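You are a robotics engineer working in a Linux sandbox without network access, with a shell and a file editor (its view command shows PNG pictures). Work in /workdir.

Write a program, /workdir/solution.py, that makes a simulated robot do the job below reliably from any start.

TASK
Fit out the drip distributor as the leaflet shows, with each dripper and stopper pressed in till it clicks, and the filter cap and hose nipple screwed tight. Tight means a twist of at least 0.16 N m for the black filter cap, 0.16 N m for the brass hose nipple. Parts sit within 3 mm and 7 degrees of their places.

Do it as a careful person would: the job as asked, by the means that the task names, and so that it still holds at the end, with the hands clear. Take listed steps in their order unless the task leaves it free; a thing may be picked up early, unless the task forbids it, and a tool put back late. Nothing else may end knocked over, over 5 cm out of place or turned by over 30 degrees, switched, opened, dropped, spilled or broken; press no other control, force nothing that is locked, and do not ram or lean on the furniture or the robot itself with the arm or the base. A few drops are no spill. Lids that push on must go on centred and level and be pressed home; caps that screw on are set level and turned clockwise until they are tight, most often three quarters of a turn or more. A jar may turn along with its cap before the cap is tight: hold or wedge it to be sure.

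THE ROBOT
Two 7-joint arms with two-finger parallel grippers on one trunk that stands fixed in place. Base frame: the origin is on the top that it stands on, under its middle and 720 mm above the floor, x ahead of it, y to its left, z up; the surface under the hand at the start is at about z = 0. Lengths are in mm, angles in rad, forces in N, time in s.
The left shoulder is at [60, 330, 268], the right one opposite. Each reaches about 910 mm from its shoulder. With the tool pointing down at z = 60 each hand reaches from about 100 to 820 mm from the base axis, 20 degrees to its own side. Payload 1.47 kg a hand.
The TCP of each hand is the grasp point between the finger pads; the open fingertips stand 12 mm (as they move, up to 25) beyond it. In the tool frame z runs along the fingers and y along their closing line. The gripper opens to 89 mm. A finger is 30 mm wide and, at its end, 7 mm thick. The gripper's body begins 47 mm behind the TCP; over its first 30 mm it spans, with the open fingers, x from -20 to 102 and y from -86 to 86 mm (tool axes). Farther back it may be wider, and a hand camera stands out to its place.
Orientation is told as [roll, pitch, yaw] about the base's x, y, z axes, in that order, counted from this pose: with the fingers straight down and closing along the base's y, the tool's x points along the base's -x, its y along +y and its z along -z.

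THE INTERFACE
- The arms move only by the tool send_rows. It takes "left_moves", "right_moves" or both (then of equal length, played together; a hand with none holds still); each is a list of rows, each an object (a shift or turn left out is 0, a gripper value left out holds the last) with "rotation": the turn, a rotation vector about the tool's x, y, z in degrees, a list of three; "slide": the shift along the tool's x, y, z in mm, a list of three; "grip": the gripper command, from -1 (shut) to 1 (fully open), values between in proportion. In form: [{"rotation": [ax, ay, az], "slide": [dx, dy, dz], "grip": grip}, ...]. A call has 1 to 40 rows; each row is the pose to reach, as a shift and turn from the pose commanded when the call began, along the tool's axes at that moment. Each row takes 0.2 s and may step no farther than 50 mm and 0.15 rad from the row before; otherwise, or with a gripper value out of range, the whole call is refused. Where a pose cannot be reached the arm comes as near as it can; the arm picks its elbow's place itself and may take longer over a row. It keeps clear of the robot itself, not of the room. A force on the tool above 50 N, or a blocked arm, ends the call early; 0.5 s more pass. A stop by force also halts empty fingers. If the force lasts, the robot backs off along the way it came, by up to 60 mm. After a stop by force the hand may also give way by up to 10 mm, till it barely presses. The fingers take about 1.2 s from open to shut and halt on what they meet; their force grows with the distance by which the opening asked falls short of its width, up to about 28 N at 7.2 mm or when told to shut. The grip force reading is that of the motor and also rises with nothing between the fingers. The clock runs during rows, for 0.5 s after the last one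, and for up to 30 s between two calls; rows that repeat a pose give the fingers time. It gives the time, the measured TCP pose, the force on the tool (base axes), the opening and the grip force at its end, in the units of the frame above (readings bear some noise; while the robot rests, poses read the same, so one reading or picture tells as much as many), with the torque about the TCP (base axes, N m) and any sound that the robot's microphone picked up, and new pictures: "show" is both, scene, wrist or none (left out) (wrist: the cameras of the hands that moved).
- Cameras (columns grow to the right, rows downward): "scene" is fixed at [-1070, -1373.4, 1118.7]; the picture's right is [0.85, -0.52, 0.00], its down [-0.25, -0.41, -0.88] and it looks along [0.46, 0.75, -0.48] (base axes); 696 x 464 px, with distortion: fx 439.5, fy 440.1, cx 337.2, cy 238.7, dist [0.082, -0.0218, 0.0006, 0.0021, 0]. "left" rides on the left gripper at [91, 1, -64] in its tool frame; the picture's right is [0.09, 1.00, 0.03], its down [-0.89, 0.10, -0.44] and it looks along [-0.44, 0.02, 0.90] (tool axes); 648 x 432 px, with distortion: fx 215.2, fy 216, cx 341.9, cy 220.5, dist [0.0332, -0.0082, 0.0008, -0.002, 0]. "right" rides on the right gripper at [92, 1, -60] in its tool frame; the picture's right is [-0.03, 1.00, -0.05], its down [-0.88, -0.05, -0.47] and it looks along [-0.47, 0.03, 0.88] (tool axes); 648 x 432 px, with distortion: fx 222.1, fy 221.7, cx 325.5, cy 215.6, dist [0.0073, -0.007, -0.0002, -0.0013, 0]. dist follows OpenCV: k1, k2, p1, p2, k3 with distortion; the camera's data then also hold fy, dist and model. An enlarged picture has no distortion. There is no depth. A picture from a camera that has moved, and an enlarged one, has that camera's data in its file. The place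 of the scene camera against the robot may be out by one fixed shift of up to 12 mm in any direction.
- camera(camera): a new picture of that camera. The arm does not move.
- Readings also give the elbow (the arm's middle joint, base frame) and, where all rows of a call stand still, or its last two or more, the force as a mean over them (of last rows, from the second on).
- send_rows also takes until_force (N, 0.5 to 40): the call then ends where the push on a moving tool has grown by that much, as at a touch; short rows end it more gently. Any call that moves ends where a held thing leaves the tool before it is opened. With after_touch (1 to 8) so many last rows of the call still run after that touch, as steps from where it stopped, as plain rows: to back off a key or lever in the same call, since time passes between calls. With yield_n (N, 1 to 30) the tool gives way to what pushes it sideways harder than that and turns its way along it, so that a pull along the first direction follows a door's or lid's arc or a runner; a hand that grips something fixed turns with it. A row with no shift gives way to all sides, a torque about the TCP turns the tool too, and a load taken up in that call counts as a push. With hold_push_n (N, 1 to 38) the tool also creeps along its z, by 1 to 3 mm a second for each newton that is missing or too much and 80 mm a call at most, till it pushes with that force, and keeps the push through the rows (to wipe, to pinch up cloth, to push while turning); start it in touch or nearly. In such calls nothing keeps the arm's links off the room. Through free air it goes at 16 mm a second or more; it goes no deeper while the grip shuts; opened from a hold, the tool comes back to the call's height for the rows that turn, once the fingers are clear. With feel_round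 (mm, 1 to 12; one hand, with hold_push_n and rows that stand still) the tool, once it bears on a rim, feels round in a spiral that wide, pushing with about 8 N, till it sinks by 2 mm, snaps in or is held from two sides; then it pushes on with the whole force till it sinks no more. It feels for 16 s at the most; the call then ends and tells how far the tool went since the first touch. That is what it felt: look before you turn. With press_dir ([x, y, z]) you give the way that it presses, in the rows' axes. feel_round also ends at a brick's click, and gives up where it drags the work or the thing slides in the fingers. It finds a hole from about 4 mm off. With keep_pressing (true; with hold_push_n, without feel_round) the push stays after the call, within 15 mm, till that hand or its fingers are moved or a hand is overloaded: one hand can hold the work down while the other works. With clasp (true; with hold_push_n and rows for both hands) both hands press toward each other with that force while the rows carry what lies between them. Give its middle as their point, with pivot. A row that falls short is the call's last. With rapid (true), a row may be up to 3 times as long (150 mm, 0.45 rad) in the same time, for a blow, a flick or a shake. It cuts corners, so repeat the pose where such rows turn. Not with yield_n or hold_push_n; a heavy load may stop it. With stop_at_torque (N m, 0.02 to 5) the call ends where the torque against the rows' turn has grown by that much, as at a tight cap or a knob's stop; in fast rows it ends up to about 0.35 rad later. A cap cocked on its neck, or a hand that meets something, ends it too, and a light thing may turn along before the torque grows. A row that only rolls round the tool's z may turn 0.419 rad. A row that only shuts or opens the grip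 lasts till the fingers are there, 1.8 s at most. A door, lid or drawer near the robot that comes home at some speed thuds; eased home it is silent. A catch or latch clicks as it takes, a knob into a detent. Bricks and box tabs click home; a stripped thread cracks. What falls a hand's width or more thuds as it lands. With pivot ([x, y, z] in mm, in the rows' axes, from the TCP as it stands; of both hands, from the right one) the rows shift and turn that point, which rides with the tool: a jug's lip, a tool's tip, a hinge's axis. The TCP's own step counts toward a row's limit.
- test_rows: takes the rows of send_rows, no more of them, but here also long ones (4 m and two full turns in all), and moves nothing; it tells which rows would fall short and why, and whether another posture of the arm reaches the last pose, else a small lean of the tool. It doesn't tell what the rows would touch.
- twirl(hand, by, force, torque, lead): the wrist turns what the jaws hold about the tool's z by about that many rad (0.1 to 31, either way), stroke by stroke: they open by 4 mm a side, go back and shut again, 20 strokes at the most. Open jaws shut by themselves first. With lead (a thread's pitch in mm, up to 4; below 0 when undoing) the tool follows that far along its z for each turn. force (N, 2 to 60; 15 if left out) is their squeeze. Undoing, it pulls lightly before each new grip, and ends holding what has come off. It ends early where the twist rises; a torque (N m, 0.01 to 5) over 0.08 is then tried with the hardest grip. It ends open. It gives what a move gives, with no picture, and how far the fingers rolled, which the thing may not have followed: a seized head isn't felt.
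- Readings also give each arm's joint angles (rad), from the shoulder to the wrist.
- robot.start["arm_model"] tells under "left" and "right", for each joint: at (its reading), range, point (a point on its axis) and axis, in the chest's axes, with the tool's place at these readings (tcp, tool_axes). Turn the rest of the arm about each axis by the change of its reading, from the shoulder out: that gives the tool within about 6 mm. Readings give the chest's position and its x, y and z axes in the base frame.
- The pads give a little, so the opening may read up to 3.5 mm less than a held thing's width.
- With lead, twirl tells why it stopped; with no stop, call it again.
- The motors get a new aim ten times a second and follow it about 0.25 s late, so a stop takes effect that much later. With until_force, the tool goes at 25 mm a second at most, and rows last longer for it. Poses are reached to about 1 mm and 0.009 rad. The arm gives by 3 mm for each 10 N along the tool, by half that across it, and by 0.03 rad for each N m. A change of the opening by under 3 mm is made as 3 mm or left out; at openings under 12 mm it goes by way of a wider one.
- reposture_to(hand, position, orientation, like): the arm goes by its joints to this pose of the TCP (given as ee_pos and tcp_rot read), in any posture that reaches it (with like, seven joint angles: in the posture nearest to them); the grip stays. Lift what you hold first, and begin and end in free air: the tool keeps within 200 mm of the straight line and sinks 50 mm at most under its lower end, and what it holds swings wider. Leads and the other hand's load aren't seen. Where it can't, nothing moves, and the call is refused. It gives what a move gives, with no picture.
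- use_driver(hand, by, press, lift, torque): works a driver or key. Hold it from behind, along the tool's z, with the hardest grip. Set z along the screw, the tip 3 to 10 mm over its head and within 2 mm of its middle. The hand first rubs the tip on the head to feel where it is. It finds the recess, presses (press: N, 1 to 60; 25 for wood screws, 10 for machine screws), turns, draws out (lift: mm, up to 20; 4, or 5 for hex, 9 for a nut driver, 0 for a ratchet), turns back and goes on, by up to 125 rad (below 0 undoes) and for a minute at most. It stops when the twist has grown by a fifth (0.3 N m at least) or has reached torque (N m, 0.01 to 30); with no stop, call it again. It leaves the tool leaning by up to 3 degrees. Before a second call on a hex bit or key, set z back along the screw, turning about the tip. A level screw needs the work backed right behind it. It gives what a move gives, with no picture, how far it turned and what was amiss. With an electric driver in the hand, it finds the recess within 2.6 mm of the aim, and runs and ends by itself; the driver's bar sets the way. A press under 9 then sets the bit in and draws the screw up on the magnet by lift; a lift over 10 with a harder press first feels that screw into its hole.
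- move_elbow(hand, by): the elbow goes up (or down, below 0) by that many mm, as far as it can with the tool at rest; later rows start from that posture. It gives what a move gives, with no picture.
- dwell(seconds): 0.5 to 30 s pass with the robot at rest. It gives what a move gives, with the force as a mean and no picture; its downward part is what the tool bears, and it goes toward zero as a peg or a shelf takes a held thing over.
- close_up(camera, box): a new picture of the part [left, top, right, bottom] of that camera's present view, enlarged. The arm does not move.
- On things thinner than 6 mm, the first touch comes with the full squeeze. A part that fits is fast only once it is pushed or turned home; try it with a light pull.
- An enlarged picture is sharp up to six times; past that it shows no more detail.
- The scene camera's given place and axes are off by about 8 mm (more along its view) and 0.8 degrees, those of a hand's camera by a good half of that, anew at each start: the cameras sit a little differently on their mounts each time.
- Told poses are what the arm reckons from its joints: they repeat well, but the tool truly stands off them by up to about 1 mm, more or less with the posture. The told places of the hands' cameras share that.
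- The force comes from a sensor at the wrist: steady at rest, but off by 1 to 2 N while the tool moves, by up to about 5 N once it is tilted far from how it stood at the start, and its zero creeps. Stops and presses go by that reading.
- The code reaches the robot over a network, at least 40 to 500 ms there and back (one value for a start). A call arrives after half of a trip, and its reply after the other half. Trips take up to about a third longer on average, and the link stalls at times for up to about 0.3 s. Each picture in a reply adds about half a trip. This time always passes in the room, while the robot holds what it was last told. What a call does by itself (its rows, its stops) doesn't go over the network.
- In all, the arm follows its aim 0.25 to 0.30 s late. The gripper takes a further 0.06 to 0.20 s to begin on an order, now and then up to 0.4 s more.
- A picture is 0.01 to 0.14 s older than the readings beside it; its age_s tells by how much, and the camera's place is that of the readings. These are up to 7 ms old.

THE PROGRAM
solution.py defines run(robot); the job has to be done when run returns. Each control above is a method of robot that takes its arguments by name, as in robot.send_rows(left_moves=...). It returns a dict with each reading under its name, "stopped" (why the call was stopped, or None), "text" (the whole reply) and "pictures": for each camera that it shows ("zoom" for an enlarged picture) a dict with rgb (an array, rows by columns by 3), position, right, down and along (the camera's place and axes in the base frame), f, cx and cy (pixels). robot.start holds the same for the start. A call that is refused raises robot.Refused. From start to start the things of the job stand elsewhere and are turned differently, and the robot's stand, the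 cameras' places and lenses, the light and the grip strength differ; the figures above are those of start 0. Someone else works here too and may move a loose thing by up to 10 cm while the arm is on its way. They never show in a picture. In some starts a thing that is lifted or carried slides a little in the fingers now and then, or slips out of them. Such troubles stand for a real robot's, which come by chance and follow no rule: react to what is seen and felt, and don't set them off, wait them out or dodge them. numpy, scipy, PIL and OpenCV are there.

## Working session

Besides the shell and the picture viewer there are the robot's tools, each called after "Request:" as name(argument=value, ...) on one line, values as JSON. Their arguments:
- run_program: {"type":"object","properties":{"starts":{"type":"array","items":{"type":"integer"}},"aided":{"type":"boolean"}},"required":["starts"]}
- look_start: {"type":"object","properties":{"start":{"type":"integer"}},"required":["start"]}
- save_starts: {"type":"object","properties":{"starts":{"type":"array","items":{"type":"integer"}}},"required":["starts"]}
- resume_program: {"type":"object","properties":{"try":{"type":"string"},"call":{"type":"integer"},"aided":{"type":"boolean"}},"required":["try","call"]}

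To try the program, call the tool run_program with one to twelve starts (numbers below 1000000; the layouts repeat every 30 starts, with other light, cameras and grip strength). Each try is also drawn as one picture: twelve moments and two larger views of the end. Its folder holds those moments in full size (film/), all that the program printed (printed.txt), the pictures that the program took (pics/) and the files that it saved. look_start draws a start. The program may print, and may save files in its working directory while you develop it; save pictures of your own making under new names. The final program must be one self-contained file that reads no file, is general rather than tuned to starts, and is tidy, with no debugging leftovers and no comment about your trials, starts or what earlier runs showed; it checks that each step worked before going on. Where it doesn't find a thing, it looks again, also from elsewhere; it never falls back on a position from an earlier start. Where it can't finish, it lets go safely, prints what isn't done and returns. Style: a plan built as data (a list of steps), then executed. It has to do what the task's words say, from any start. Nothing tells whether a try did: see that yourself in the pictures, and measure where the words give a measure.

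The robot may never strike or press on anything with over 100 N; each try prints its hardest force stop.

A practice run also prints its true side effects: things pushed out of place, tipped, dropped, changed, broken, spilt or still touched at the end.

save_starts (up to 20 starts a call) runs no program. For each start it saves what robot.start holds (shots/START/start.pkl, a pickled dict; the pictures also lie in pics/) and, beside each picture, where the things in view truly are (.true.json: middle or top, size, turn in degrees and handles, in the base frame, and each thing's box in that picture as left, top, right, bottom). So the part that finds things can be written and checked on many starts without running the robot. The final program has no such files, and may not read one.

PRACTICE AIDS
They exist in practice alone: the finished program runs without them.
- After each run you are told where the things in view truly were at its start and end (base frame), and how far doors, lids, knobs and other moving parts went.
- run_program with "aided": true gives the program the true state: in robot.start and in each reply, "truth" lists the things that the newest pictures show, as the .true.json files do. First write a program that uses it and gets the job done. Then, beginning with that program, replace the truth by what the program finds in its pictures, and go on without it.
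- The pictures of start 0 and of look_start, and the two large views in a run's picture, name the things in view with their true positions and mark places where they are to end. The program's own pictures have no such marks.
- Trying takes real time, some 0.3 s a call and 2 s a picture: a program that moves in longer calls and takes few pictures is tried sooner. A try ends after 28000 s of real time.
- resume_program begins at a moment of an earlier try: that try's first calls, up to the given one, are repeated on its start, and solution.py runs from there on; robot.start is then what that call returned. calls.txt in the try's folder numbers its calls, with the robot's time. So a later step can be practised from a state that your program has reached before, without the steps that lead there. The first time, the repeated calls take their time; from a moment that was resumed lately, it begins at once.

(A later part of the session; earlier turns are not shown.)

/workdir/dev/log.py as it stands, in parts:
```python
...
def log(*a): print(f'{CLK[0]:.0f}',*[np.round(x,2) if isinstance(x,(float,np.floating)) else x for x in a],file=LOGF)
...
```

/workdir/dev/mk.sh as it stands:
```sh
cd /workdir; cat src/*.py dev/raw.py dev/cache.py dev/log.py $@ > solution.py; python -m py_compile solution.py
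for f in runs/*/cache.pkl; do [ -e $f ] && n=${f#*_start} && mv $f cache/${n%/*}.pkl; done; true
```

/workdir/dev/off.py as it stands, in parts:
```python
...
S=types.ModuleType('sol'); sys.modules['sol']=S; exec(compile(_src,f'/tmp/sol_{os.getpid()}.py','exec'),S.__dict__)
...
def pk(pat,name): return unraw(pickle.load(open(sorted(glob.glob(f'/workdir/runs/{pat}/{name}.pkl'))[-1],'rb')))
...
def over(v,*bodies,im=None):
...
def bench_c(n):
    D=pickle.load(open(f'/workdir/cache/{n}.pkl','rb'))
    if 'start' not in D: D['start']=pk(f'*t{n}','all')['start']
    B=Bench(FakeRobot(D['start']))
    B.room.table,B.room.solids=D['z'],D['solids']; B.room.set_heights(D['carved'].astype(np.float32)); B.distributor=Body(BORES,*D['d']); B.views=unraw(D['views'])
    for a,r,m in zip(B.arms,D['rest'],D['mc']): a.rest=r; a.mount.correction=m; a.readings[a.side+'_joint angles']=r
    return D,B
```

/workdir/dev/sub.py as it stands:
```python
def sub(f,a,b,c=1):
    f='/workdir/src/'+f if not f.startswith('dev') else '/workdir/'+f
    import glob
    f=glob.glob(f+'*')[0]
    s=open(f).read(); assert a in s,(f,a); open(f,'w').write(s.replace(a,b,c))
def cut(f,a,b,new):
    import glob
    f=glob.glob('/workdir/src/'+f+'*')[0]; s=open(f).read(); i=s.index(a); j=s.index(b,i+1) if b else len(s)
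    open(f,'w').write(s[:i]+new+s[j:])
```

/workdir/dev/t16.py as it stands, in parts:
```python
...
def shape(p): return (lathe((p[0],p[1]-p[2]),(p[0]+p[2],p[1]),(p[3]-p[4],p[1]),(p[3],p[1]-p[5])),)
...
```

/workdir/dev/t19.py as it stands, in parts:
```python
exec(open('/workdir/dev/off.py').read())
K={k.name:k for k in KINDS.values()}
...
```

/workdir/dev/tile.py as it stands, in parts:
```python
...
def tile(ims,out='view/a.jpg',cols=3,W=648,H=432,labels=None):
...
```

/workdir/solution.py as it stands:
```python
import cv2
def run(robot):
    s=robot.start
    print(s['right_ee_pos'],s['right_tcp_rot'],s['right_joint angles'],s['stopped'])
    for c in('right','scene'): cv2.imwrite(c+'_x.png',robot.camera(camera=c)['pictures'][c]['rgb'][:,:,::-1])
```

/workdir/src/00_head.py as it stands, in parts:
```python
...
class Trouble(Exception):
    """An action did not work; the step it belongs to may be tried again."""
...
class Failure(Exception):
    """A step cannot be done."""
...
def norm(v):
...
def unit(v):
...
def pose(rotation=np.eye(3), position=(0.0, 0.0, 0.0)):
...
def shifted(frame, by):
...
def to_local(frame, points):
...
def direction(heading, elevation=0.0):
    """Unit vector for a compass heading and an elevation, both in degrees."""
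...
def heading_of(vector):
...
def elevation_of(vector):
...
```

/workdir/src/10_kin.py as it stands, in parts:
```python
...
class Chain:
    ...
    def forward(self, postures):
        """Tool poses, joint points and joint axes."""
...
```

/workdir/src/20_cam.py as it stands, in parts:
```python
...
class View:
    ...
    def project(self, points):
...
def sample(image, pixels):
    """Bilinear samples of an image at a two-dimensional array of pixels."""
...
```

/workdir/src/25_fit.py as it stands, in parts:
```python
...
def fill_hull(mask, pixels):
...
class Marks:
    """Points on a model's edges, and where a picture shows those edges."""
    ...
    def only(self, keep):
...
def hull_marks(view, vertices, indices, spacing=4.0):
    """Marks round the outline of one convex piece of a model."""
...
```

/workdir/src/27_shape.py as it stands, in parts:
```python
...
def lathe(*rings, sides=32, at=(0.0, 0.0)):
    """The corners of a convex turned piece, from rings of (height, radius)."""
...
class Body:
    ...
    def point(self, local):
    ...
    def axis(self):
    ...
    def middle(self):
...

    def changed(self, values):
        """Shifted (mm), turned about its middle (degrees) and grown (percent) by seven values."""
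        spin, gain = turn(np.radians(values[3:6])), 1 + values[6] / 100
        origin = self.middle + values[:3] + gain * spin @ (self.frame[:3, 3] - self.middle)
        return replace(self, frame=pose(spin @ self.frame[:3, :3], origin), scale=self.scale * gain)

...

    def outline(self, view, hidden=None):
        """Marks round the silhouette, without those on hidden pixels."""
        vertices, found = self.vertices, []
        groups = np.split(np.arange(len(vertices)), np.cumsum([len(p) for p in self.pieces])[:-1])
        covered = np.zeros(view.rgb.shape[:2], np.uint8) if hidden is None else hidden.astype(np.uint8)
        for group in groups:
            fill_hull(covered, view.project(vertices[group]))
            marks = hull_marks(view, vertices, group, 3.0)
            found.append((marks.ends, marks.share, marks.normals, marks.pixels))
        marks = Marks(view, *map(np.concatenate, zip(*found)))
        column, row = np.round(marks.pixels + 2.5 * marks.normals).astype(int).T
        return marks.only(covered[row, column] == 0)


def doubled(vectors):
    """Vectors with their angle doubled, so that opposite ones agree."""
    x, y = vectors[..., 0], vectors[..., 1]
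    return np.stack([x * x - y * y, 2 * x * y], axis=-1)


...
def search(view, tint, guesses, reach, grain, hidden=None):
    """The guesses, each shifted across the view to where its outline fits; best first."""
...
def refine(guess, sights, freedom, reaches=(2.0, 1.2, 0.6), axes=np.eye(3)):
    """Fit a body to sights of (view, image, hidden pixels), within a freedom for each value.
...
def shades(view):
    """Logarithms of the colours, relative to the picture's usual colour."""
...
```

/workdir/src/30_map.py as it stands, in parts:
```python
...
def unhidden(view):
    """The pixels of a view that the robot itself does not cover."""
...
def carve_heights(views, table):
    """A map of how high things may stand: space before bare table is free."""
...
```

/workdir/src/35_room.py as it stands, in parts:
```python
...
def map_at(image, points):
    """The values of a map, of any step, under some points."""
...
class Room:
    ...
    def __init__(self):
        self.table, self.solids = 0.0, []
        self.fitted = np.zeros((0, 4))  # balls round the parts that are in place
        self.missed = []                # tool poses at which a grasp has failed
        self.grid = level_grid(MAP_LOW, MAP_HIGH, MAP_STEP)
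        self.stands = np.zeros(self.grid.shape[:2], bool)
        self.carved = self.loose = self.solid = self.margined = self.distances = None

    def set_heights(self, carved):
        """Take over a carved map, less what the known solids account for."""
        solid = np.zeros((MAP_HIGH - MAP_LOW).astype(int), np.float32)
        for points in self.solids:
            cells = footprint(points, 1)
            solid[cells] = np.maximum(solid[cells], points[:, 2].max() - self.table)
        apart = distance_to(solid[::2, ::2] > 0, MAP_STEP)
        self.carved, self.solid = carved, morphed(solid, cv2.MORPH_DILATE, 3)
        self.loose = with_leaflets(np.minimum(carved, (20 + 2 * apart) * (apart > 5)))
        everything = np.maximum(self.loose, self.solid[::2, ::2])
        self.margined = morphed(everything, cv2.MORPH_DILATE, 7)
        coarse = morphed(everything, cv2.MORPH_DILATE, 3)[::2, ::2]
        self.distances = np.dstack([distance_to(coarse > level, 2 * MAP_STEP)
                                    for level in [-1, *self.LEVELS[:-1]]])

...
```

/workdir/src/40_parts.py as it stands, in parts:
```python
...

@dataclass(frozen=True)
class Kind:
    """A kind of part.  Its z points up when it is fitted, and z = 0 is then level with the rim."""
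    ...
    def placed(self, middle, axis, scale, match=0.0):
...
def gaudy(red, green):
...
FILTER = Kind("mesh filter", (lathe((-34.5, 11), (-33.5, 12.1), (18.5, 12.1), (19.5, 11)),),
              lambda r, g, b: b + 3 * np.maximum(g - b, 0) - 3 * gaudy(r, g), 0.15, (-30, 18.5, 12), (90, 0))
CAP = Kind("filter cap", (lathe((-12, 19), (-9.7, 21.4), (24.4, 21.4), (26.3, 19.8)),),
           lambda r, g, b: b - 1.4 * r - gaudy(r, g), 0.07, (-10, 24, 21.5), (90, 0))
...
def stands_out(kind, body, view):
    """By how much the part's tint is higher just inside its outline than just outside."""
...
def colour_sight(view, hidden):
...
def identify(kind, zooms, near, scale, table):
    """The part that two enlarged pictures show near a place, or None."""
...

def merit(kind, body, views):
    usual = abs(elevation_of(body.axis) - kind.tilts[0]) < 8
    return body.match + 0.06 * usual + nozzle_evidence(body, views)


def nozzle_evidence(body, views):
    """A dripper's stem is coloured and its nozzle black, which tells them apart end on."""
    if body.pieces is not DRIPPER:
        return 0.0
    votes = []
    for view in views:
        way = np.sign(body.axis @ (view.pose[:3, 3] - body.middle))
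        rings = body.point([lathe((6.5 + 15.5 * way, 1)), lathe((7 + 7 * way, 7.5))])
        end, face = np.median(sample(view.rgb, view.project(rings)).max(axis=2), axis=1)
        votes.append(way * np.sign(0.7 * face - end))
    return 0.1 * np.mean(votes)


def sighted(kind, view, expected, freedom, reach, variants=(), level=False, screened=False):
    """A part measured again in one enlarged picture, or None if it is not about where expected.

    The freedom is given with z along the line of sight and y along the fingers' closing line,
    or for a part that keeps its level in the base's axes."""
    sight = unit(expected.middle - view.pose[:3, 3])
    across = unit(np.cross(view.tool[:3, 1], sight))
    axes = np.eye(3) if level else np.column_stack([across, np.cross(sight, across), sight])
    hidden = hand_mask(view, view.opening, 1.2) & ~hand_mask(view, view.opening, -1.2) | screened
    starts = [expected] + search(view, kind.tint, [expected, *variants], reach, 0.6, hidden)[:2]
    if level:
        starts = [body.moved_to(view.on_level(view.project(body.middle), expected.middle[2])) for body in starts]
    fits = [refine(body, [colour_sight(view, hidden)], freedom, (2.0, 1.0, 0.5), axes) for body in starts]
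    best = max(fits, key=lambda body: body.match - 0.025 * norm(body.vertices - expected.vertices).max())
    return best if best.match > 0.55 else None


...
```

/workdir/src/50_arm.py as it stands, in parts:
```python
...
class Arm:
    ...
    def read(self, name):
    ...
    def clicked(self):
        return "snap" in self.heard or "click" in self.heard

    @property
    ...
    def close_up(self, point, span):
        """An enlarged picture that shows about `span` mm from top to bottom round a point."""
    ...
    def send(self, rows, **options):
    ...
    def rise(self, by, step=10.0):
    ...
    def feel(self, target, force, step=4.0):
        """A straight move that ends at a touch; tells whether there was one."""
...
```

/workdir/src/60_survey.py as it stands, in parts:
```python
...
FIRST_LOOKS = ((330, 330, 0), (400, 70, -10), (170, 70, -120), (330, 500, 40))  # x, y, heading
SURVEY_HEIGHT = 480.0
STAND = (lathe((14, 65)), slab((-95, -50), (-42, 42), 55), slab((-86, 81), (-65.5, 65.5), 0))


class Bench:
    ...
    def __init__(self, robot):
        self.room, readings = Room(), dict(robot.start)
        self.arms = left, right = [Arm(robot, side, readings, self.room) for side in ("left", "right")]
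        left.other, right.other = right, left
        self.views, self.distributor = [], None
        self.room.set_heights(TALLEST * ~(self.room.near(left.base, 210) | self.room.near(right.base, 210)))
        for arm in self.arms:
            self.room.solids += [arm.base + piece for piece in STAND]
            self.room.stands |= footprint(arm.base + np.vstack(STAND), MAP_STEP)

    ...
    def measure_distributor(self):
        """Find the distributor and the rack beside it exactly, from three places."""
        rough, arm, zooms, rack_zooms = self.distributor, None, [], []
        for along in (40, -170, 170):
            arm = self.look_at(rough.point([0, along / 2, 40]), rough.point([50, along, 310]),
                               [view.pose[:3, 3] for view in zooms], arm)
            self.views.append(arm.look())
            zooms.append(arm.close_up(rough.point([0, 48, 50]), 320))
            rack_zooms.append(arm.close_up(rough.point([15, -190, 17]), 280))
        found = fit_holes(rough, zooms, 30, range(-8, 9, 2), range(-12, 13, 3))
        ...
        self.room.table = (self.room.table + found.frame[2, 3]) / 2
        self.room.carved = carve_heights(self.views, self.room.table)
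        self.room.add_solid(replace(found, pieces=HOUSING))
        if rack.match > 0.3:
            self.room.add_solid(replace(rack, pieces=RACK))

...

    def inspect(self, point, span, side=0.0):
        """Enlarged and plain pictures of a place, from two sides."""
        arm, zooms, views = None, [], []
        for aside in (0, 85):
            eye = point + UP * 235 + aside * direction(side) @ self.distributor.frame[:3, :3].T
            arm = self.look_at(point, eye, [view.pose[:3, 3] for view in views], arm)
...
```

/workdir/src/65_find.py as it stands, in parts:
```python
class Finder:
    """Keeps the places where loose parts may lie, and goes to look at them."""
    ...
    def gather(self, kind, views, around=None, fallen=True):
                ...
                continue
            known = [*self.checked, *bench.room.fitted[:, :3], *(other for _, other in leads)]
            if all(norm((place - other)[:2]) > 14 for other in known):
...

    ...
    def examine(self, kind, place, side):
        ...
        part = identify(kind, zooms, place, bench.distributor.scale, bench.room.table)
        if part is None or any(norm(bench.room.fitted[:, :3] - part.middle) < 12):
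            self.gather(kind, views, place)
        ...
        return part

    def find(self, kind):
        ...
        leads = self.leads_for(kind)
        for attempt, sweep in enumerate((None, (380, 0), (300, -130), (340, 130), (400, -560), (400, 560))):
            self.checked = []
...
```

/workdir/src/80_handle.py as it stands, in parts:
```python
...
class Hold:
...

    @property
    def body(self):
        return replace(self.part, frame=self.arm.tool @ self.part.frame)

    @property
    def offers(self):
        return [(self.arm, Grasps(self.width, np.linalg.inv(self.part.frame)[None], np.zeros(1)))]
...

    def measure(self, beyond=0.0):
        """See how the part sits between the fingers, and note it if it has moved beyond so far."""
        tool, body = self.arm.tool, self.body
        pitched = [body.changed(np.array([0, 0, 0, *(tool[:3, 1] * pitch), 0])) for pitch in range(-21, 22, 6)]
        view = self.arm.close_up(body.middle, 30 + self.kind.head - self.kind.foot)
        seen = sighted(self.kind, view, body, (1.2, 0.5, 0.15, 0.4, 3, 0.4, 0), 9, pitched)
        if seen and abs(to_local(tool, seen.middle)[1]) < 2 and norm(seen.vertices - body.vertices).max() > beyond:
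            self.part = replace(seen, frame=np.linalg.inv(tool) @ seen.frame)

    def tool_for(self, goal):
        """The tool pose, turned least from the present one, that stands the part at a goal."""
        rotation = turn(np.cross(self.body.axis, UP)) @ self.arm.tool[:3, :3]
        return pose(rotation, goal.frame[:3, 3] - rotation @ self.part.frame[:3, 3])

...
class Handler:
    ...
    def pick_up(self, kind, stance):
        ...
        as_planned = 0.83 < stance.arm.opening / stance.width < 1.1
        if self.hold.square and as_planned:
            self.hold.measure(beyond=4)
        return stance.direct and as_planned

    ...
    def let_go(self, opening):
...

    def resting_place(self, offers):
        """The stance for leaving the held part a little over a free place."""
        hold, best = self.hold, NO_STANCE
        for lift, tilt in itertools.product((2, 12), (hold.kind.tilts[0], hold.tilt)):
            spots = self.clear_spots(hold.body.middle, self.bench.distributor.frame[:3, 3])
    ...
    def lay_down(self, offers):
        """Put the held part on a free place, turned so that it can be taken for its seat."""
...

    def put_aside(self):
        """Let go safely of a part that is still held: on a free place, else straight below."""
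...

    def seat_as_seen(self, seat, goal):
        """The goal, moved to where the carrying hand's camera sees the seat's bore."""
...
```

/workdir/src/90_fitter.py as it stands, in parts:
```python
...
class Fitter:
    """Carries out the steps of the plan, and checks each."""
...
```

View /workdir/view/a.jpg

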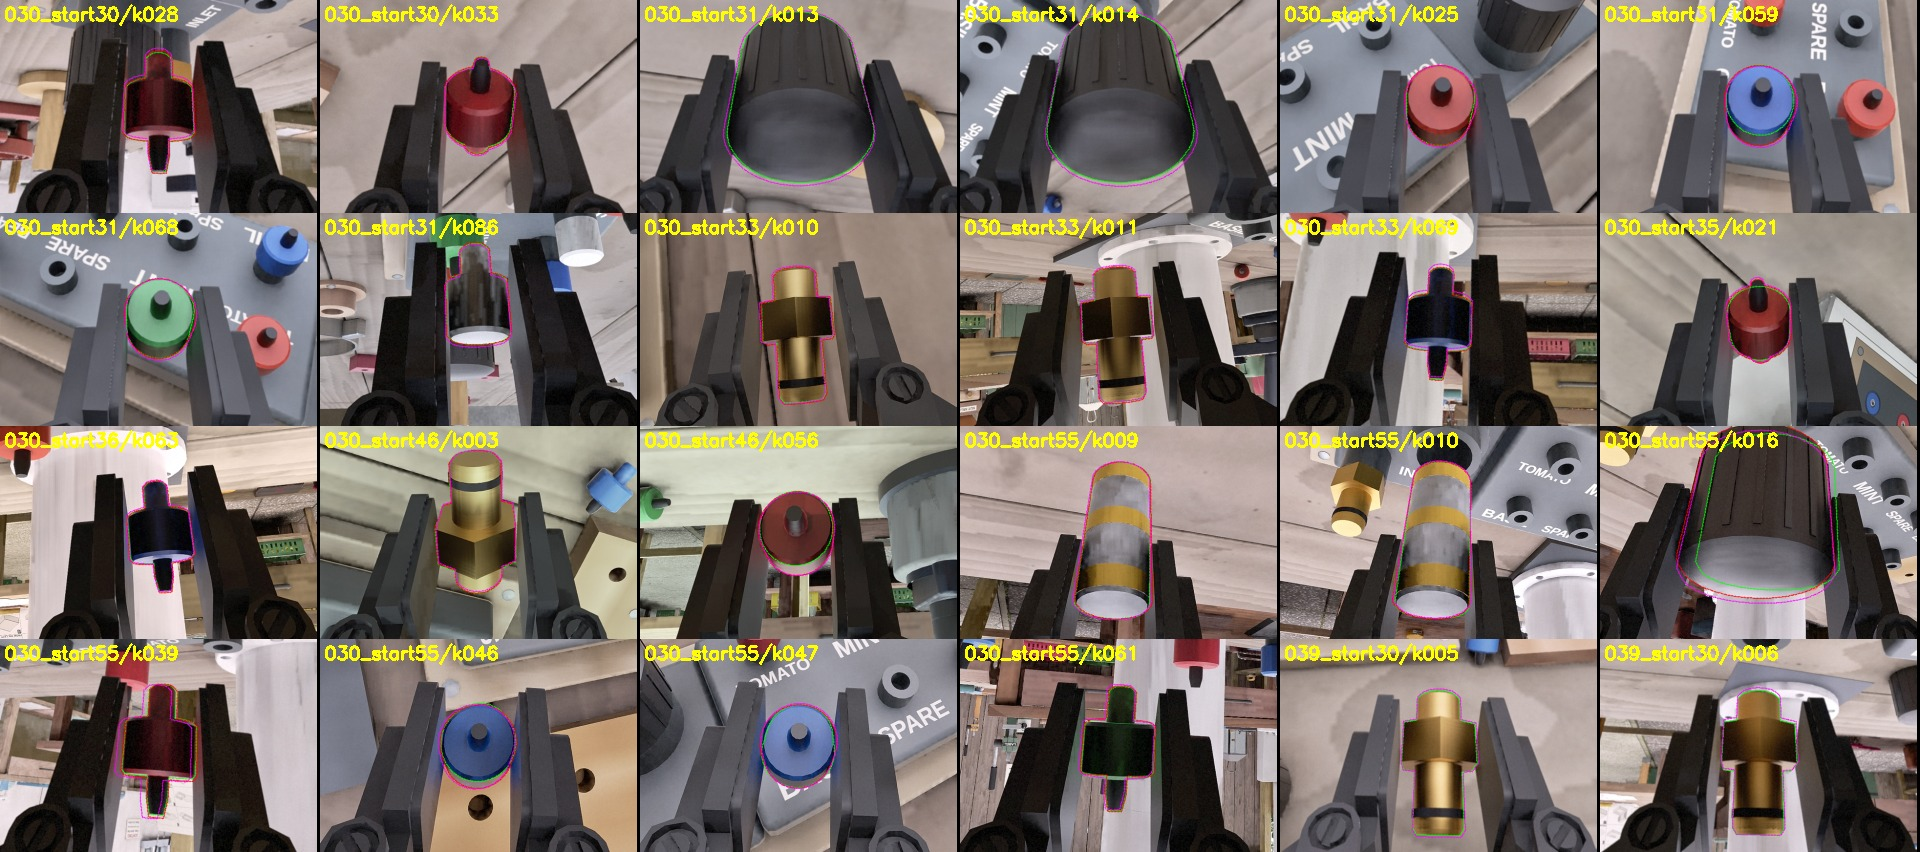

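```bash
cd /workdir && cat > /tmp/e.py <<'E'
exec(open('dev/sub.py').read())
cut('80','    def measure(self','    def tool_for','''    def measure(self, beyond=0.0):
        """See how the part sits, and note it if it has moved beyond so far; gives how far it sank."""
        tool, body = self.arm.tool, self.body
        slides = (0, *np.arange(10, np.ptp(self.kind.waist[:2]) - 9, 5))
        variants = [body.changed(np.array([0, 0, -slide, *(tool[:3, 1] * pitch * (1 + slide / 20)), 0]))
                    for slide in slides for pitch in range(-21, 22, 6)]
        view = self.arm.close_up(body.middle, 30 + self.kind.head - self.kind.foot)
        seen = sighted(self.kind, view, body, (1.2, 0.5, 0.15, 0.4, 3, 0.4, 0), 9, variants)
        if seen and abs(to_local(tool, seen.middle)[1]) < 2 and norm(seen.vertices - body.vertices).max() > beyond:
            self.part = replace(seen, frame=np.linalg.inv(tool) @ seen.frame)
        return body.middle[2] - self.body.middle[2]

''')
sub('40','body.match - 0.025 * norm(body.vertices - expected.vertices).max())','body.match - 0.025 * min(6, norm(body.vertices - expected.vertices).max()))')
sub('80','''        if self.hold.square and as_planned:
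            self.hold.measure(beyond=4)
''','''        if self.hold.square and as_planned and self.hold.measure(beyond=4) > 8:
            self.set_down()
            raise Trouble(f"the {kind.name} slid in the fingers")
''')
cut('80','    def put_aside','    def seat_as_seen','''    def set_down(self):
        """Lower the held part onto whatever is below it, and leave it there."""
        arm = self.hold.arm
        arm.feel(shifted(arm.tool, UP * (self.room.table - arm.tool[2, 3])), 3, 2.5)
        self.let_go(arm.opening + 9)
        arm.rise(HOVER)

    def put_aside(self):
        """Let go safely of a part that is still held: on a free place, else straight below."""
        if self.hold:
            with suppress(Trouble):
                self.lay_down([])
        if self.hold:
            self.set_down()

''')
sub('50','''        return "snap" in self.heard or "click" in self.heard
''','''        """Whether something has snapped in, and has not popped out again since."""
        return max(self.heard.rfind("snap"), self.heard.rfind("click")) > self.heard.rfind("pop")
''')
sub('60','''        self.room.carved = carve_heights(self.views, self.room.table)
''','''        self.room.carved = carve_heights(self.views, self.room.table)
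        self.room.unknown &= np.abs(self.room.grid[..., 1] - found.frame[1, 3]) > KIT_STRETCH
''')
sub('60','''        self.room.set_heights(TALLEST * ~(self.room.near(left.base, 210) | self.room.near(right.base, 210)))
''','''        self.room.set_heights(TALLEST * self.away_from_the_arms)
''')
sub('60','''        self.room.unknown &= np.abs(self.room.grid[..., 1] - found.frame[1, 3]) > KIT_STRETCH
''','''        self.room.shunned = self.away_from_the_arms & (np.abs(self.room.grid[..., 1] - found.frame[1, 3]) > KIT_STRETCH)
''')
sub('60','''    @property
    def clicked''','''    @property
    def away_from_the_arms(self):
        return ~np.any([self.room.near(arm.base, 210) for arm in self.arms], axis=0)

    @property
    def clicked''')
sub('60','SURVEY_HEIGHT = 480.0\n','SURVEY_HEIGHT = 480.0\nKIT_STRETCH = 680.0  # farther from the distributor the table is not charted well enough to go low\n')
sub('35','''        self.stands = np.zeros(self.grid.shape[:2], bool)
''','''        self.stands, self.shunned = np.zeros((2, *self.grid.shape[:2]), bool)
''')
sub('35','''        everything = np''','''        self.loose[self.shunned] = TALLEST
        everything = np''')
sub('65','(340, 130), (400, -560), (400, 560))','(340, 130), (400, -260), (400, 260))')
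sub('65','''            known = [''','''            if map_at(bench.room.shunned, place):
                continue
            known = [''')
for f in('dev/cache.py','dev/off.py'):
    sub(f,"B.room.table,B.room.solids=D['z'],D['solids'];","B.room.table,B.room.solids=D['z'],D['solids']; B.room.shunned=B.away_from_the_arms&(abs(B.room.grid[...,1]-D['d'][0][1,3])>KIT_STRETCH);")
E
python /tmp/e.py; cat > dev/t20.py <<'E'
exec(open('/workdir/dev/off.py').read())
name,Z,near,sc,tb=pk('039_start37','k034_id')
print(near)
k=replace(CAP,tilts=(90,0,45,70))
G=[k.placed(near, direction(heading, tilt), sc) for tilt in k.tilts for heading in range(0, 360, 360 if abs(tilt) == 90 else 30 if abs(tilt) > 60 else 15)]
S1=search(Z[0],k.tint,G,22,.9)
sights=[colour_sight(v,~unhidden(v)) for v in Z]
t=refine(k.placed(np.array([166,8,61.]),UP,sc),sights,(4,4,4,15,15,15,0))
print(t.match,t.middle,t.axis,[stands_out(k,t,v) for v in Z],S1[0].middle,S1[0].match)
tile([over(v,S1[0],t) for v in Z]+[cv2.cvtColor(np.clip(128+200*k.tint(*cv2.split(shades(Z[0]))),0,255).astype('uint8'),8)],'view/a.jpg',cols=3,W=480,H=320)
E
python dev/t20.py
```

```text
[172.     2.    55.54]
0.5012872936543995 [165.21   8.16  62.39] [ 0.13 -0.07  0.99] [0.13581274449825287, 0.19373546540737152] [163.72   7.41  59.13] 0.6006287336349487
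```

View /workdir/view/a.jpg

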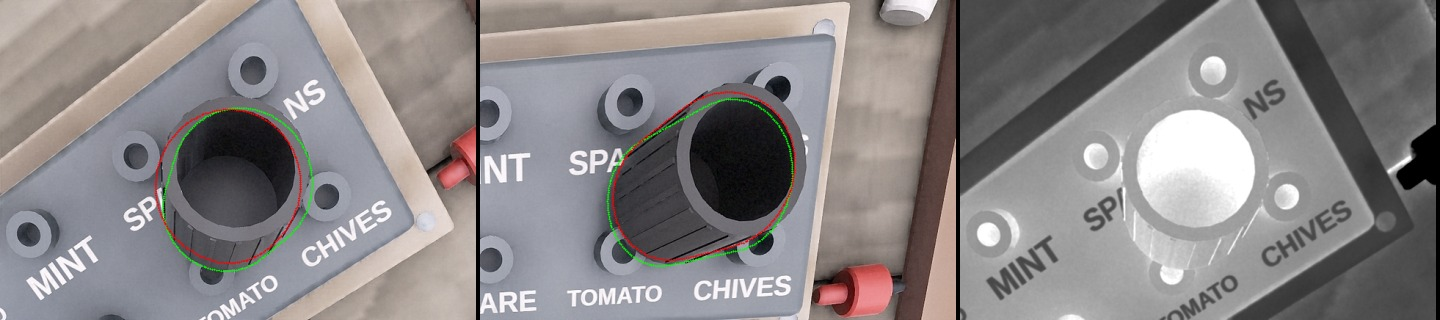

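```bash
cd /workdir && for f in runs/*/log.txt; do awk -v f=$f '/STEP/{s=$3" "$4;n++} /STOP.*left the tool/{print f, n, s, $1, $3}' $f; done | cut -c1-100; for f in runs/03[09]*/log.txt; do awk -v f=$f '/STEP/{s=$3" "$4;n++} /no longer where/{print "moved",f, n, s, $1} /fingers missed/{print "missed",f,n,s}' $f; done; grep -B3 -A8 'shove' runs/039_start30/log.txt | tail -14 | cut -c1-170
```

```text
runs/020_start34/log.txt 1 hose nipple 147 send_rows
runs/020_start34/log.txt 1 hose nipple 175 send_rows
runs/020_start42/log.txt 6 red dripper 688 reposture_to
runs/027_start34/log.txt 7 blue dripper 990 reposture_to
runs/027_start34/log.txt 11 white stopper 1612 reposture_to
runs/027_start55/log.txt 6 red dripper 686 send_rows
runs/030_start33/log.txt 1 hose nipple 203 send_rows
runs/039_start37/log.txt 3 filter cap 608 reposture_to
moved runs/030_start30/log.txt 1 hose nipple 59
moved runs/030_start33/log.txt 7 blue dripper 1186
moved runs/039_start39/log.txt 5 red dripper 644
959 TROUBLE the fingers met something on their way to the blue dripper
--
1232   check [-1.1  1.2 -0.4] [-0.1  0.2 -0.3] m1.00 s0.50 #65
1232 STEP green dripper at the back port 2
1247 identify green dripper [ 388.  -524.    14.2] [ 389.6 -517.9   10.2] h77 e0 m0.98 #66
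1247  choose right 7.75 shove phi-20 skew0 [14.7  3.1  0. ] -78 [ 369.5 -526.5   35.9]
1268   touch 4 [ 0.3 -0.1  1.4]
1285 identify green dripper [ 404.3 -514.7   10.2] [ 401.4 -515.6   10.2] h73 e0 m0.94 #67
1285  choose right 9.82 rough phi-120 skew-0 play10
1292   hover [1.  0.8 0. ] [ 0.   0.  -0.1] m0.84 s0.63 #68
1300   took -0.71
1300   hand [0.1 0.1 0.1] [-0.1  1.9 -0.1] m0.95 s0.61 #69
1307 TROUBLE reposture_to was refused: it found no way there; nothing moved
1307 TROUBLE reposture_to was refused: it found no way there; nothing moved
```

```bash
cd /workdir && cat > /tmp/e.py <<'E'
exec(open('dev/sub.py').read())
cut('27','    def outline(self','def doubled','''    def outline(self, view, hidden=None):
        """Marks round the silhouette and round a mouth in view, without those on hidden pixels."""
        vertices, found = self.vertices, []
        groups = np.split(np.arange(len(vertices)), np.cumsum([len(p) for p in self.pieces])[:-1])
        hidden = np.zeros(view.rgb.shape[:2], bool) if hidden is None else hidden
        covered = np.zeros(hidden.shape, np.uint8)
        for group in groups:
            fill_hull(covered, view.project(vertices[group]))
            marks = hull_marks(view, vertices, group, 3.0)
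            found.append((marks.ends, marks.share, marks.normals, marks.pixels))
        marks = Marks(view, *map(np.concatenate, zip(*found)))
        gapes = self.pieces[-1] is MOUTH and self.facing(view) < -0.3
        column, row = np.round(marks.pixels + 2.5 * marks.normals).astype(int).T
        shown = (covered[row, column] == 0) | gapes & (marks.ends[:, 0] >= groups[-1][0])
        return marks.only(shown & ~hidden[row, column])


''')
sub('27','''    def changed(self''','''    def facing(self, view):
        """From 1 where the head points at the camera to -1 where the foot does."""
        return self.axis @ unit(view.pose[:3, 3] - self.middle)

    def changed(self''')
sub('27','''@dataclass(frozen=True)
class Body''','''MOUTH = lathe((-12, 16.8))  # the dark opening at the filter cap's foot


@dataclass(frozen=True)
class Body''')
cut('40','CAP = Kind','def resting','''CAP = Kind("filter cap", (lathe((-12, 20.3), (-9.7, 21.4), (24.4, 21.4), (26.3, 19.8)), MOUTH),
           lambda r, g, b: b - 1.4 * r - gaudy(r, g), 0.07, (-10, 24, 21.5), (90, 0, -90))


''')
cut('40','def merit','def sighted','''def merit(kind, body, views):
    usual = abs(elevation_of(body.axis) - kind.tilts[0]) < 8
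    return body.match + 0.06 * usual + 0.1 * np.mean([end_evidence(body, view) for view in views])


def end_evidence(body, view):
    """1 if the end in view looks as it should, -1 if it looks like the other, 0 if none can tell.

    A dripper's nozzle and the cap's mouth are darker than the face round them."""
    way = np.sign(body.facing(view))
    if body.pieces is DRIPPER:
        rings, dark = [(6.5 + 15.5 * way, 1), (7 + 7 * way, 7.5)], way
    elif body.pieces is CAP.pieces and abs(body.facing(view)) > 0.22:
        rings, dark = [(7.15 + 19.15 * way, radius) for radius in (13, 18.5)], -way
    else:
        return 0.0
    middle, face = np.median(sample(view.rgb, view.project(body.point([*map(lathe, rings)]))).max(axis=2), axis=1)
    return dark * np.sign(0.7 * face - middle)


''')
sub('80','itertools.product((2, 12), (hold.kind.tilts[0], hold.tilt))','itertools.product((2, 12), dict.fromkeys((hold.kind.tilts[0], 0, hold.tilt)))')
sub('65','''        if part is None or any(''','''        if part and kind is CAP and abs(part.axis[2]) < 0.4:  # only a look at an end tells which is open
            zooms, _ = bench.inspect(part.middle, 100, heading_of(part.axis) % 180, 130)
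            part = identify(kind, zooms, part.middle, bench.distributor.scale, bench.room.table)
        if part is None or any(''')
sub('60','def inspect(self, point, span, side=0.0):','def inspect(self, point, span, side=0.0, apart=85.0):')
sub('60','for aside in (0, 85):','for aside in (0, apart):')
sub('60','aside * direction(side) @ self.distributor.frame[:3, :3].T','aside * direction(side)')
E
python /tmp/e.py; cat > dev/t20.py <<'E'
exec(open('/workdir/dev/off.py').read())
name,Z,near,sc,tb=pk('039_start37','k034_id')
k=CAP
t=identify(k,Z,near,sc,tb); print(t and (t.match,t.middle,t.axis))
sights=[colour_sight(v,~unhidden(v)) for v in Z]
G=[k.placed(near, direction(heading, tilt), sc) for tilt in k.tilts for heading in range(0, 360, 360 if abs(tilt) == 90 else 30 if abs(tilt) > 60 else 15)]
S1=search(Z[0],k.tint,G,22,.9)
for r in(16,16.5,17,17.5):
  for r2 in(19.5,20.3,21):
    S.MOUTH[:]=lathe((-12,r)); CAP.pieces[0][:32]=lathe((-12,r2))
    t=refine(k.placed(np.array([165,7.5,61.]),-UP,sc),sights,(4,4,4,15,15,15,0));t=refine(t,sights,(4,4,4,15,15,15,0))
    print(r,r2,t.match,t.middle,t.axis,[stands_out(k,t,v) for v in Z],[end_evidence(t,v) for v in Z])
tile([over(v,t) for v in Z],'view/a.jpg',cols=2,W=648,H=432)
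E
python dev/t20.py
```

```text
None
16 19.5 0.4219001610305958 [164.74   8.89  63.61] [-0.19  0.13 -0.97] [0.13865911960601807, 0.18087734282016754] [np.float64(1.0), np.float64(1.0)]
16 20.3 0.40411750727355633 [164.56   8.81  62.88] [-0.19  0.13 -0.97] [0.13886311650276184, 0.17535530030727386] [np.float64(1.0), np.float64(1.0)]
16 21 0.4089357193312927 [164.66   8.07  60.64] [-0.17  0.08 -0.98] [0.1155267059803009, 0.1620733141899109] [np.float64(1.0), np.float64(1.0)]
16.5 19.5 0.396234489997376 [164.58   8.65  63.65] [-0.19  0.12 -0.98] [0.13161523640155792, 0.18089279532432556] [np.float64(1.0), np.float64(1.0)]
16.5 20.3 0.37476610280174305 [164.51   8.49  62.87] [-0.19  0.1  -0.98] [0.1191367506980896, 0.17045404016971588] [np.float64(1.0), np.float64(1.0)]
16.5 21 0.40663359247135844 [164.6    7.96  60.36] [-0.18  0.08 -0.98] [0.0990648865699768, 0.15331049263477325] [np.float64(1.0), np.float64(1.0)]
17 19.5 0.4285129562380747 [164.59   8.32  62.05] [-0.19  0.15 -0.97] [0.14576590061187744, 0.18697768449783325] [np.float64(1.0), np.float64(1.0)]
17 20.3 0.4109523104265403 [164.53   8.17  61.86] [-0.18  0.11 -0.98] [0.12085074186325073, 0.17610949277877808] [np.float64(1.0), np.float64(1.0)]
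17 21 0.38479565054368203 [164.59   7.79  59.84] [-0.17  0.08 -0.98] [0.09784328937530518, 0.1509711742401123] [np.float64(1.0), np.float64(1.0)]
17.5 19.5 0.39609427024523003 [164.55   8.94  66.55] [-0.11  0.07 -0.99] [0.11833091825246811, 0.1749122142791748] [np.float64(1.0), np.float64(1.0)]
17.5 20.3 0.4167363288052943 [164.53   8.94  65.66] [-0.14  0.04 -0.99] [0.09509873390197754, 0.16283005475997925] [np.float64(1.0), np.float64(1.0)]
17.5 21 0.45604075948028133 [164.33   9.    64.44] [-0.13  0.02 -0.99] [0.08233648538589478, 0.1458151936531067] [np.float64(1.0), np.float64(1.0)]
```

View /workdir/view/a.jpg

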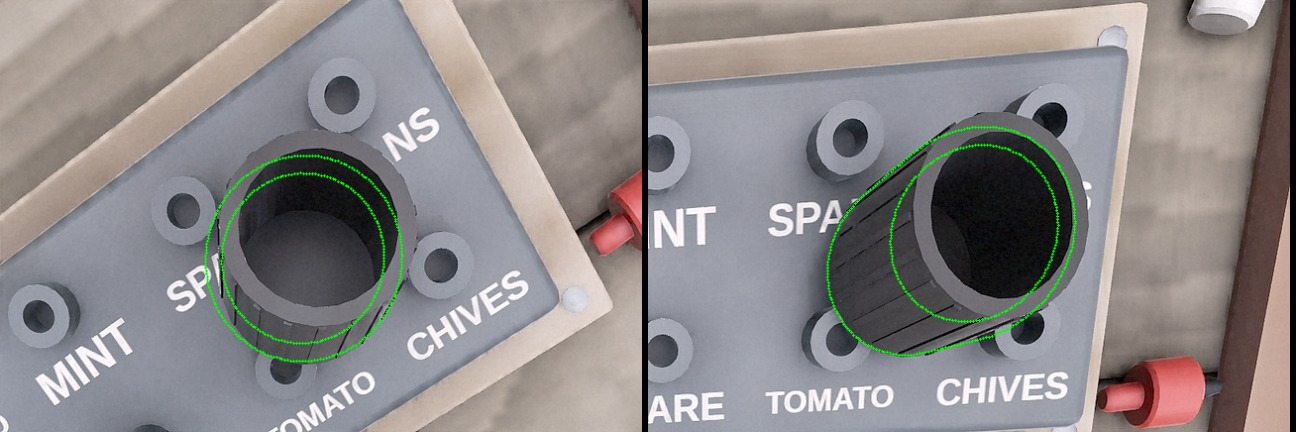

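```bash
cd /workdir && sed -i 's/(-10, 24, 21.5), (90, 0, -90))/(-10, 24, 21.5), (90, 0, -90, 70, -70, 22, -22))/; s/(-30, 18.5, 12), (90, 0))/(-30, 18.5, 12), (90, 0, 20, 65))/' src/40_parts.py && cat > dev/t20.py <<'E'
exec(open('/workdir/dev/off.py').read())
name,Z,near,sc,tb=pk('039_start37','k034_id')
k=CAP; t0=time.time()
t=identify(k,Z,near,sc,tb); print(t and (t.match,t.middle,t.axis),time.time()-t0)
sights=[colour_sight(v,~unhidden(v)) for v in Z]
G=[k.placed(near, direction(heading, tilt), sc) for tilt in k.tilts for heading in range(0, 360, 360 if abs(tilt) == 90 else 30 if abs(tilt) > 60 else 15)]
S1=search(Z[0],k.tint,G,22,.9); print([(round(s.match,2),s.axis) for s in S1[:3]])
best=None
for r in(16,16.5,17,17.5):
  for r2 in(19.5,20.3,21):
    S.MOUTH[:]=lathe((-12,r)); CAP.pieces[0][:32]=lathe((-12,r2))
    t=refine(k.placed(np.array([165,7.5,61.]),S1[0].axis,sc),sights,(4,4,4,15,15,15,0));t=refine(t,sights,(4,4,4,15,15,15,0))
    print(r,r2,round(t.match,2),t.middle,t.axis)
    if best is None or t.match>best[0]: best=t.match,[over(v,t) for v in Z]
tile(best[1],'view/a.jpg',cols=2,W=480,H=320)
E
python dev/t20.py
```

```text
(np.float64(0.8196147161234443), array([165.69,   7.69,  67.32]), array([-0.25,  0.24, -0.94])) 0.8379824161529541
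[(0.61, array([-0.17,  0.3 , -0.94])), (0.6, array([ 0.17, -0.3 ,  0.94])), (0.6, array([-0.3 ,  0.17, -0.94]))]
16 19.5 0.65 [165.81   7.84  69.88] [-0.23  0.21 -0.95]
16 20.3 0.53 [165.39   7.95  62.57] [-0.29  0.29 -0.91]
16 21 0.56 [165.75   7.84  68.77] [-0.24  0.21 -0.95]
16.5 19.5 0.81 [165.8    7.72  69.29] [-0.24  0.22 -0.95]
16.5 20.3 0.82 [165.68   7.83  68.73] [-0.25  0.23 -0.94]
16.5 21 0.67 [165.76   7.77  67.8 ] [-0.25  0.23 -0.94]
17 19.5 0.71 [165.71   7.55  65.26] [-0.26  0.25 -0.93]
17 20.3 0.75 [165.76   7.56  65.88] [-0.25  0.24 -0.94]
17 21 0.87 [165.62   7.6   65.3 ] [-0.26  0.25 -0.93]
17.5 19.5 0.65 [165.64   7.05  61.08] [-0.27  0.26 -0.93]
17.5 20.3 0.64 [165.64   7.05  61.1 ] [-0.27  0.26 -0.93]
17.5 21 0.72 [165.72   7.2   61.98] [-0.27  0.26 -0.93]
```

View /workdir/view/a.jpg

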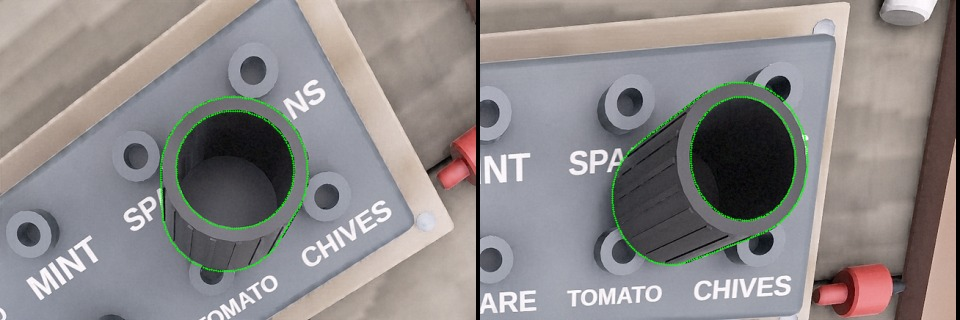

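```bash
cd /workdir && sed -i 's/lathe((-12, 20.3), (-9.7/lathe((-12, 20.7), (-9.7/' src/40_parts.py && sed -i 's/lathe((-12, 16.8))/lathe((-12, 17.0))/' src/27_shape.py && cat dev/t6.py | head -30; timeout 550 python dev/t6.py 2>&1 | tail -32 | cut -c1-200
```

```text
exec(open('dev/off.py').read())
ST={};FP=[]
def crop(V,p):
    v=min([v for v in V if v.shows(p,30) and unhidden(v)[tuple(v.project(p).astype(int)[::-1])]] or V,key=lambda v:norm(v.pose[:3,3]-p)); return cv2.getRectSubPix(bgr(v,1),(60,60),tuple(v.project(p).tolist()))
for n in (list(map(int,sys.argv[1:])) or alls()):
    D,R=room_of(n); sc=D['d'][1]; c=D['d'][0][:3,3]; out=[]
    for name,k in KINDS.items():
        P=sorted([(s,p) for s,p in likely_places(k,D['views'],R,sc) if abs(p[1]-c[1])<560],key=lambda x:-x[0])
        T=[np.array(t['centre']) for t,_,_ in D['parts'] if t['name']==name]
        if k in(WHITE,CAP): FP.extend((f'{n} {name[:3]} {s:.2f} '+('T' if min(norm((p-t)[:2]) for t in T)<16 else ''),crop(D['views'],p)) for s,p in P[:6 if k is WHITE else 3])
        out.append(name.split()[0]+':'+','.join(str(next((i for i,(s,p) in enumerate(P) if norm((p-t)[:2])<16),'-')) for t in T))
    print(n,*out)
    for t,Z,W in D['parts']:
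        k=KINDS[t['name']]; t0=time.time(); b=identify(k,Z,np.array(t['centre'])+[6,-5,4],sc,D['z'])
        if b is None: print('   MISS',t['name'],t['centre'],t['tilt']); continue
        V=b.vertices; e=b.point([0,0,(k.head+k.foot)/2])-t['centre']; dt=90-elevation_of(b.axis)-t['tilt']
        g=refine(b,[colour_sight(v,None) for v in Z],(4,4,4,15,15,15,5),(.7,.5))
        ST.setdefault(t['name'],[]).append([b.match,max(stands_out(k,b,v) for v in Z),*e,dt,V[:,2].min()-D['z'],g.scale/sc,time.time()-t0])
        if norm(e)>3 or abs(dt)>5 or b.match<.7: print('   ',t['name'],t['centre'],t['tilt'],e,round(dt),round(b.match,2))
for k,v in ST.items(): print(k[:9],np.min(v,0)[:2],np.mean(v,0),np.std(v,0)[2:7])
tile([f[1] for f in FP],cols=12,W=160,H=130,labels=[f[0] for f in FP])
30 red:2,0,1 green:0 blue:0,1 white:2,0 brass:0 mesh:0 black:0
32 red:2,1,0 green:0 blue:1,0 white:0,1 brass:0 mesh:0 black:0
34 red:0,1,2 green:0 blue:1,0 white:1,0 brass:0 mesh:0 black:0
36 red:2,0,1 green:0 blue:1,0 white:1,0 brass:0 mesh:0 black:1
    red dripper [168.0, -423.0, 7.0] 90 [ 28.82 -15.64   2.3 ] 38 0.97
39 red:0,1,2 green:0 blue:0,1 white:2,3 brass:0 mesh:0 black:1
42 red:1,0,2 green:0 blue:1,0 white:2,1 brass:0 mesh:0 black:0
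46 red:1,0,2 green:0 blue:0,1 white:0,1 brass:0 mesh:1 black:1
55 red:1,0,2 green:0 blue:0,1 white:0,2 brass:0 mesh:1 black:2
mesh filt [0.82 0.37] [ 0.95  0.63  0.18  0.4  -0.02  0.   -0.    1.01  0.58] [0.59 1.03 0.25 0.   0.  ]
brass hos [0.87 0.37] [ 0.93  0.54  0.44  0.44  0.01  0.   -1.9   1.    0.62] [0.52 0.84 0.43 0.   0.  ]
black fil [0.82 0.22] [ 0.86  0.31  0.6   0.12  0.13  0.   -0.    1.    0.77] [0.86 0.77 0.39 0.   0.  ]
green dri [0.94 0.33] [ 0.97  0.42 -0.02 -0.13 -0.08  0.    0.    1.    0.68] [0.59 1.17 0.43 0.   0.  ]
blue drip [0.95 0.76] [ 0.98  0.88  0.39 -0.03  0.02 -0.03  0.22  1.    0.66] [0.71 0.71 0.42 0.16 0.87]
red dripp [0.94 0.51] [ 0.98  0.78  1.59 -0.8   0.17  1.52  0.25  1.    0.67] [5.74 3.18 0.61 7.52 1.32]
white sto [0.95 0.53] [ 0.99  0.88  0.42 -0.01 -0.1   0.    0.    1.    0.6 ] [0.68 0.88 0.38 0.   0.  ]
```

```bash
cd /workdir && cat > dev/drop.py <<'E'
DROP=[False]; RNG=[None]
_hop0=Arm._hop
def _hopd(a,s,e):
    if RNG[0] is None: RNG[0]=np.random.default_rng(int(a.lens.focal[0]*1000))
    if len(a.load):
        log('  carry',a.chain.forward(np.linspace(s,e,3))[0][:,:3,3].round().tolist())
    if DROP[0] and len(a.load) and RNG[0].random()<.15+.25*np.abs(e-s).max():
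        DROP[0]=False; _hop0(a,s,s+(e-s)*RNG[0].uniform(.1,1)); log('TROUBLE DROP',a.tool[:3,3].round())
        a.send([{'grip':2*(a.opening+7)/88.8-1}]*4+[{'grip':-1}]*5); raise Trouble('d')
    return _hop0(a,s,e)
Arm._hop=_hopd
_co2=Fitter.carry_out
def co2(F,s):
    DROP[0]=True; NEX[0]=0
    try: _co2(F,s)
    except (Trouble,Failure) as e:
        log('TROUBLE FAILED',e); print('FAILED',s,e); DROP[0]=False; F.handler.put_aside()
Fitter.carry_out=co2
NEX=[0]; _ex=Finder.examine
def ex(*a):
    NEX[0]+=1
    if NEX[0]>28: raise Failure('search too long')
    return _ex(*a)
Finder.examine=ex
E
sh dev/mk.sh dev/drop.py; rm -rf runs/0[0-2]*/pics
```

```text
(no output)
```

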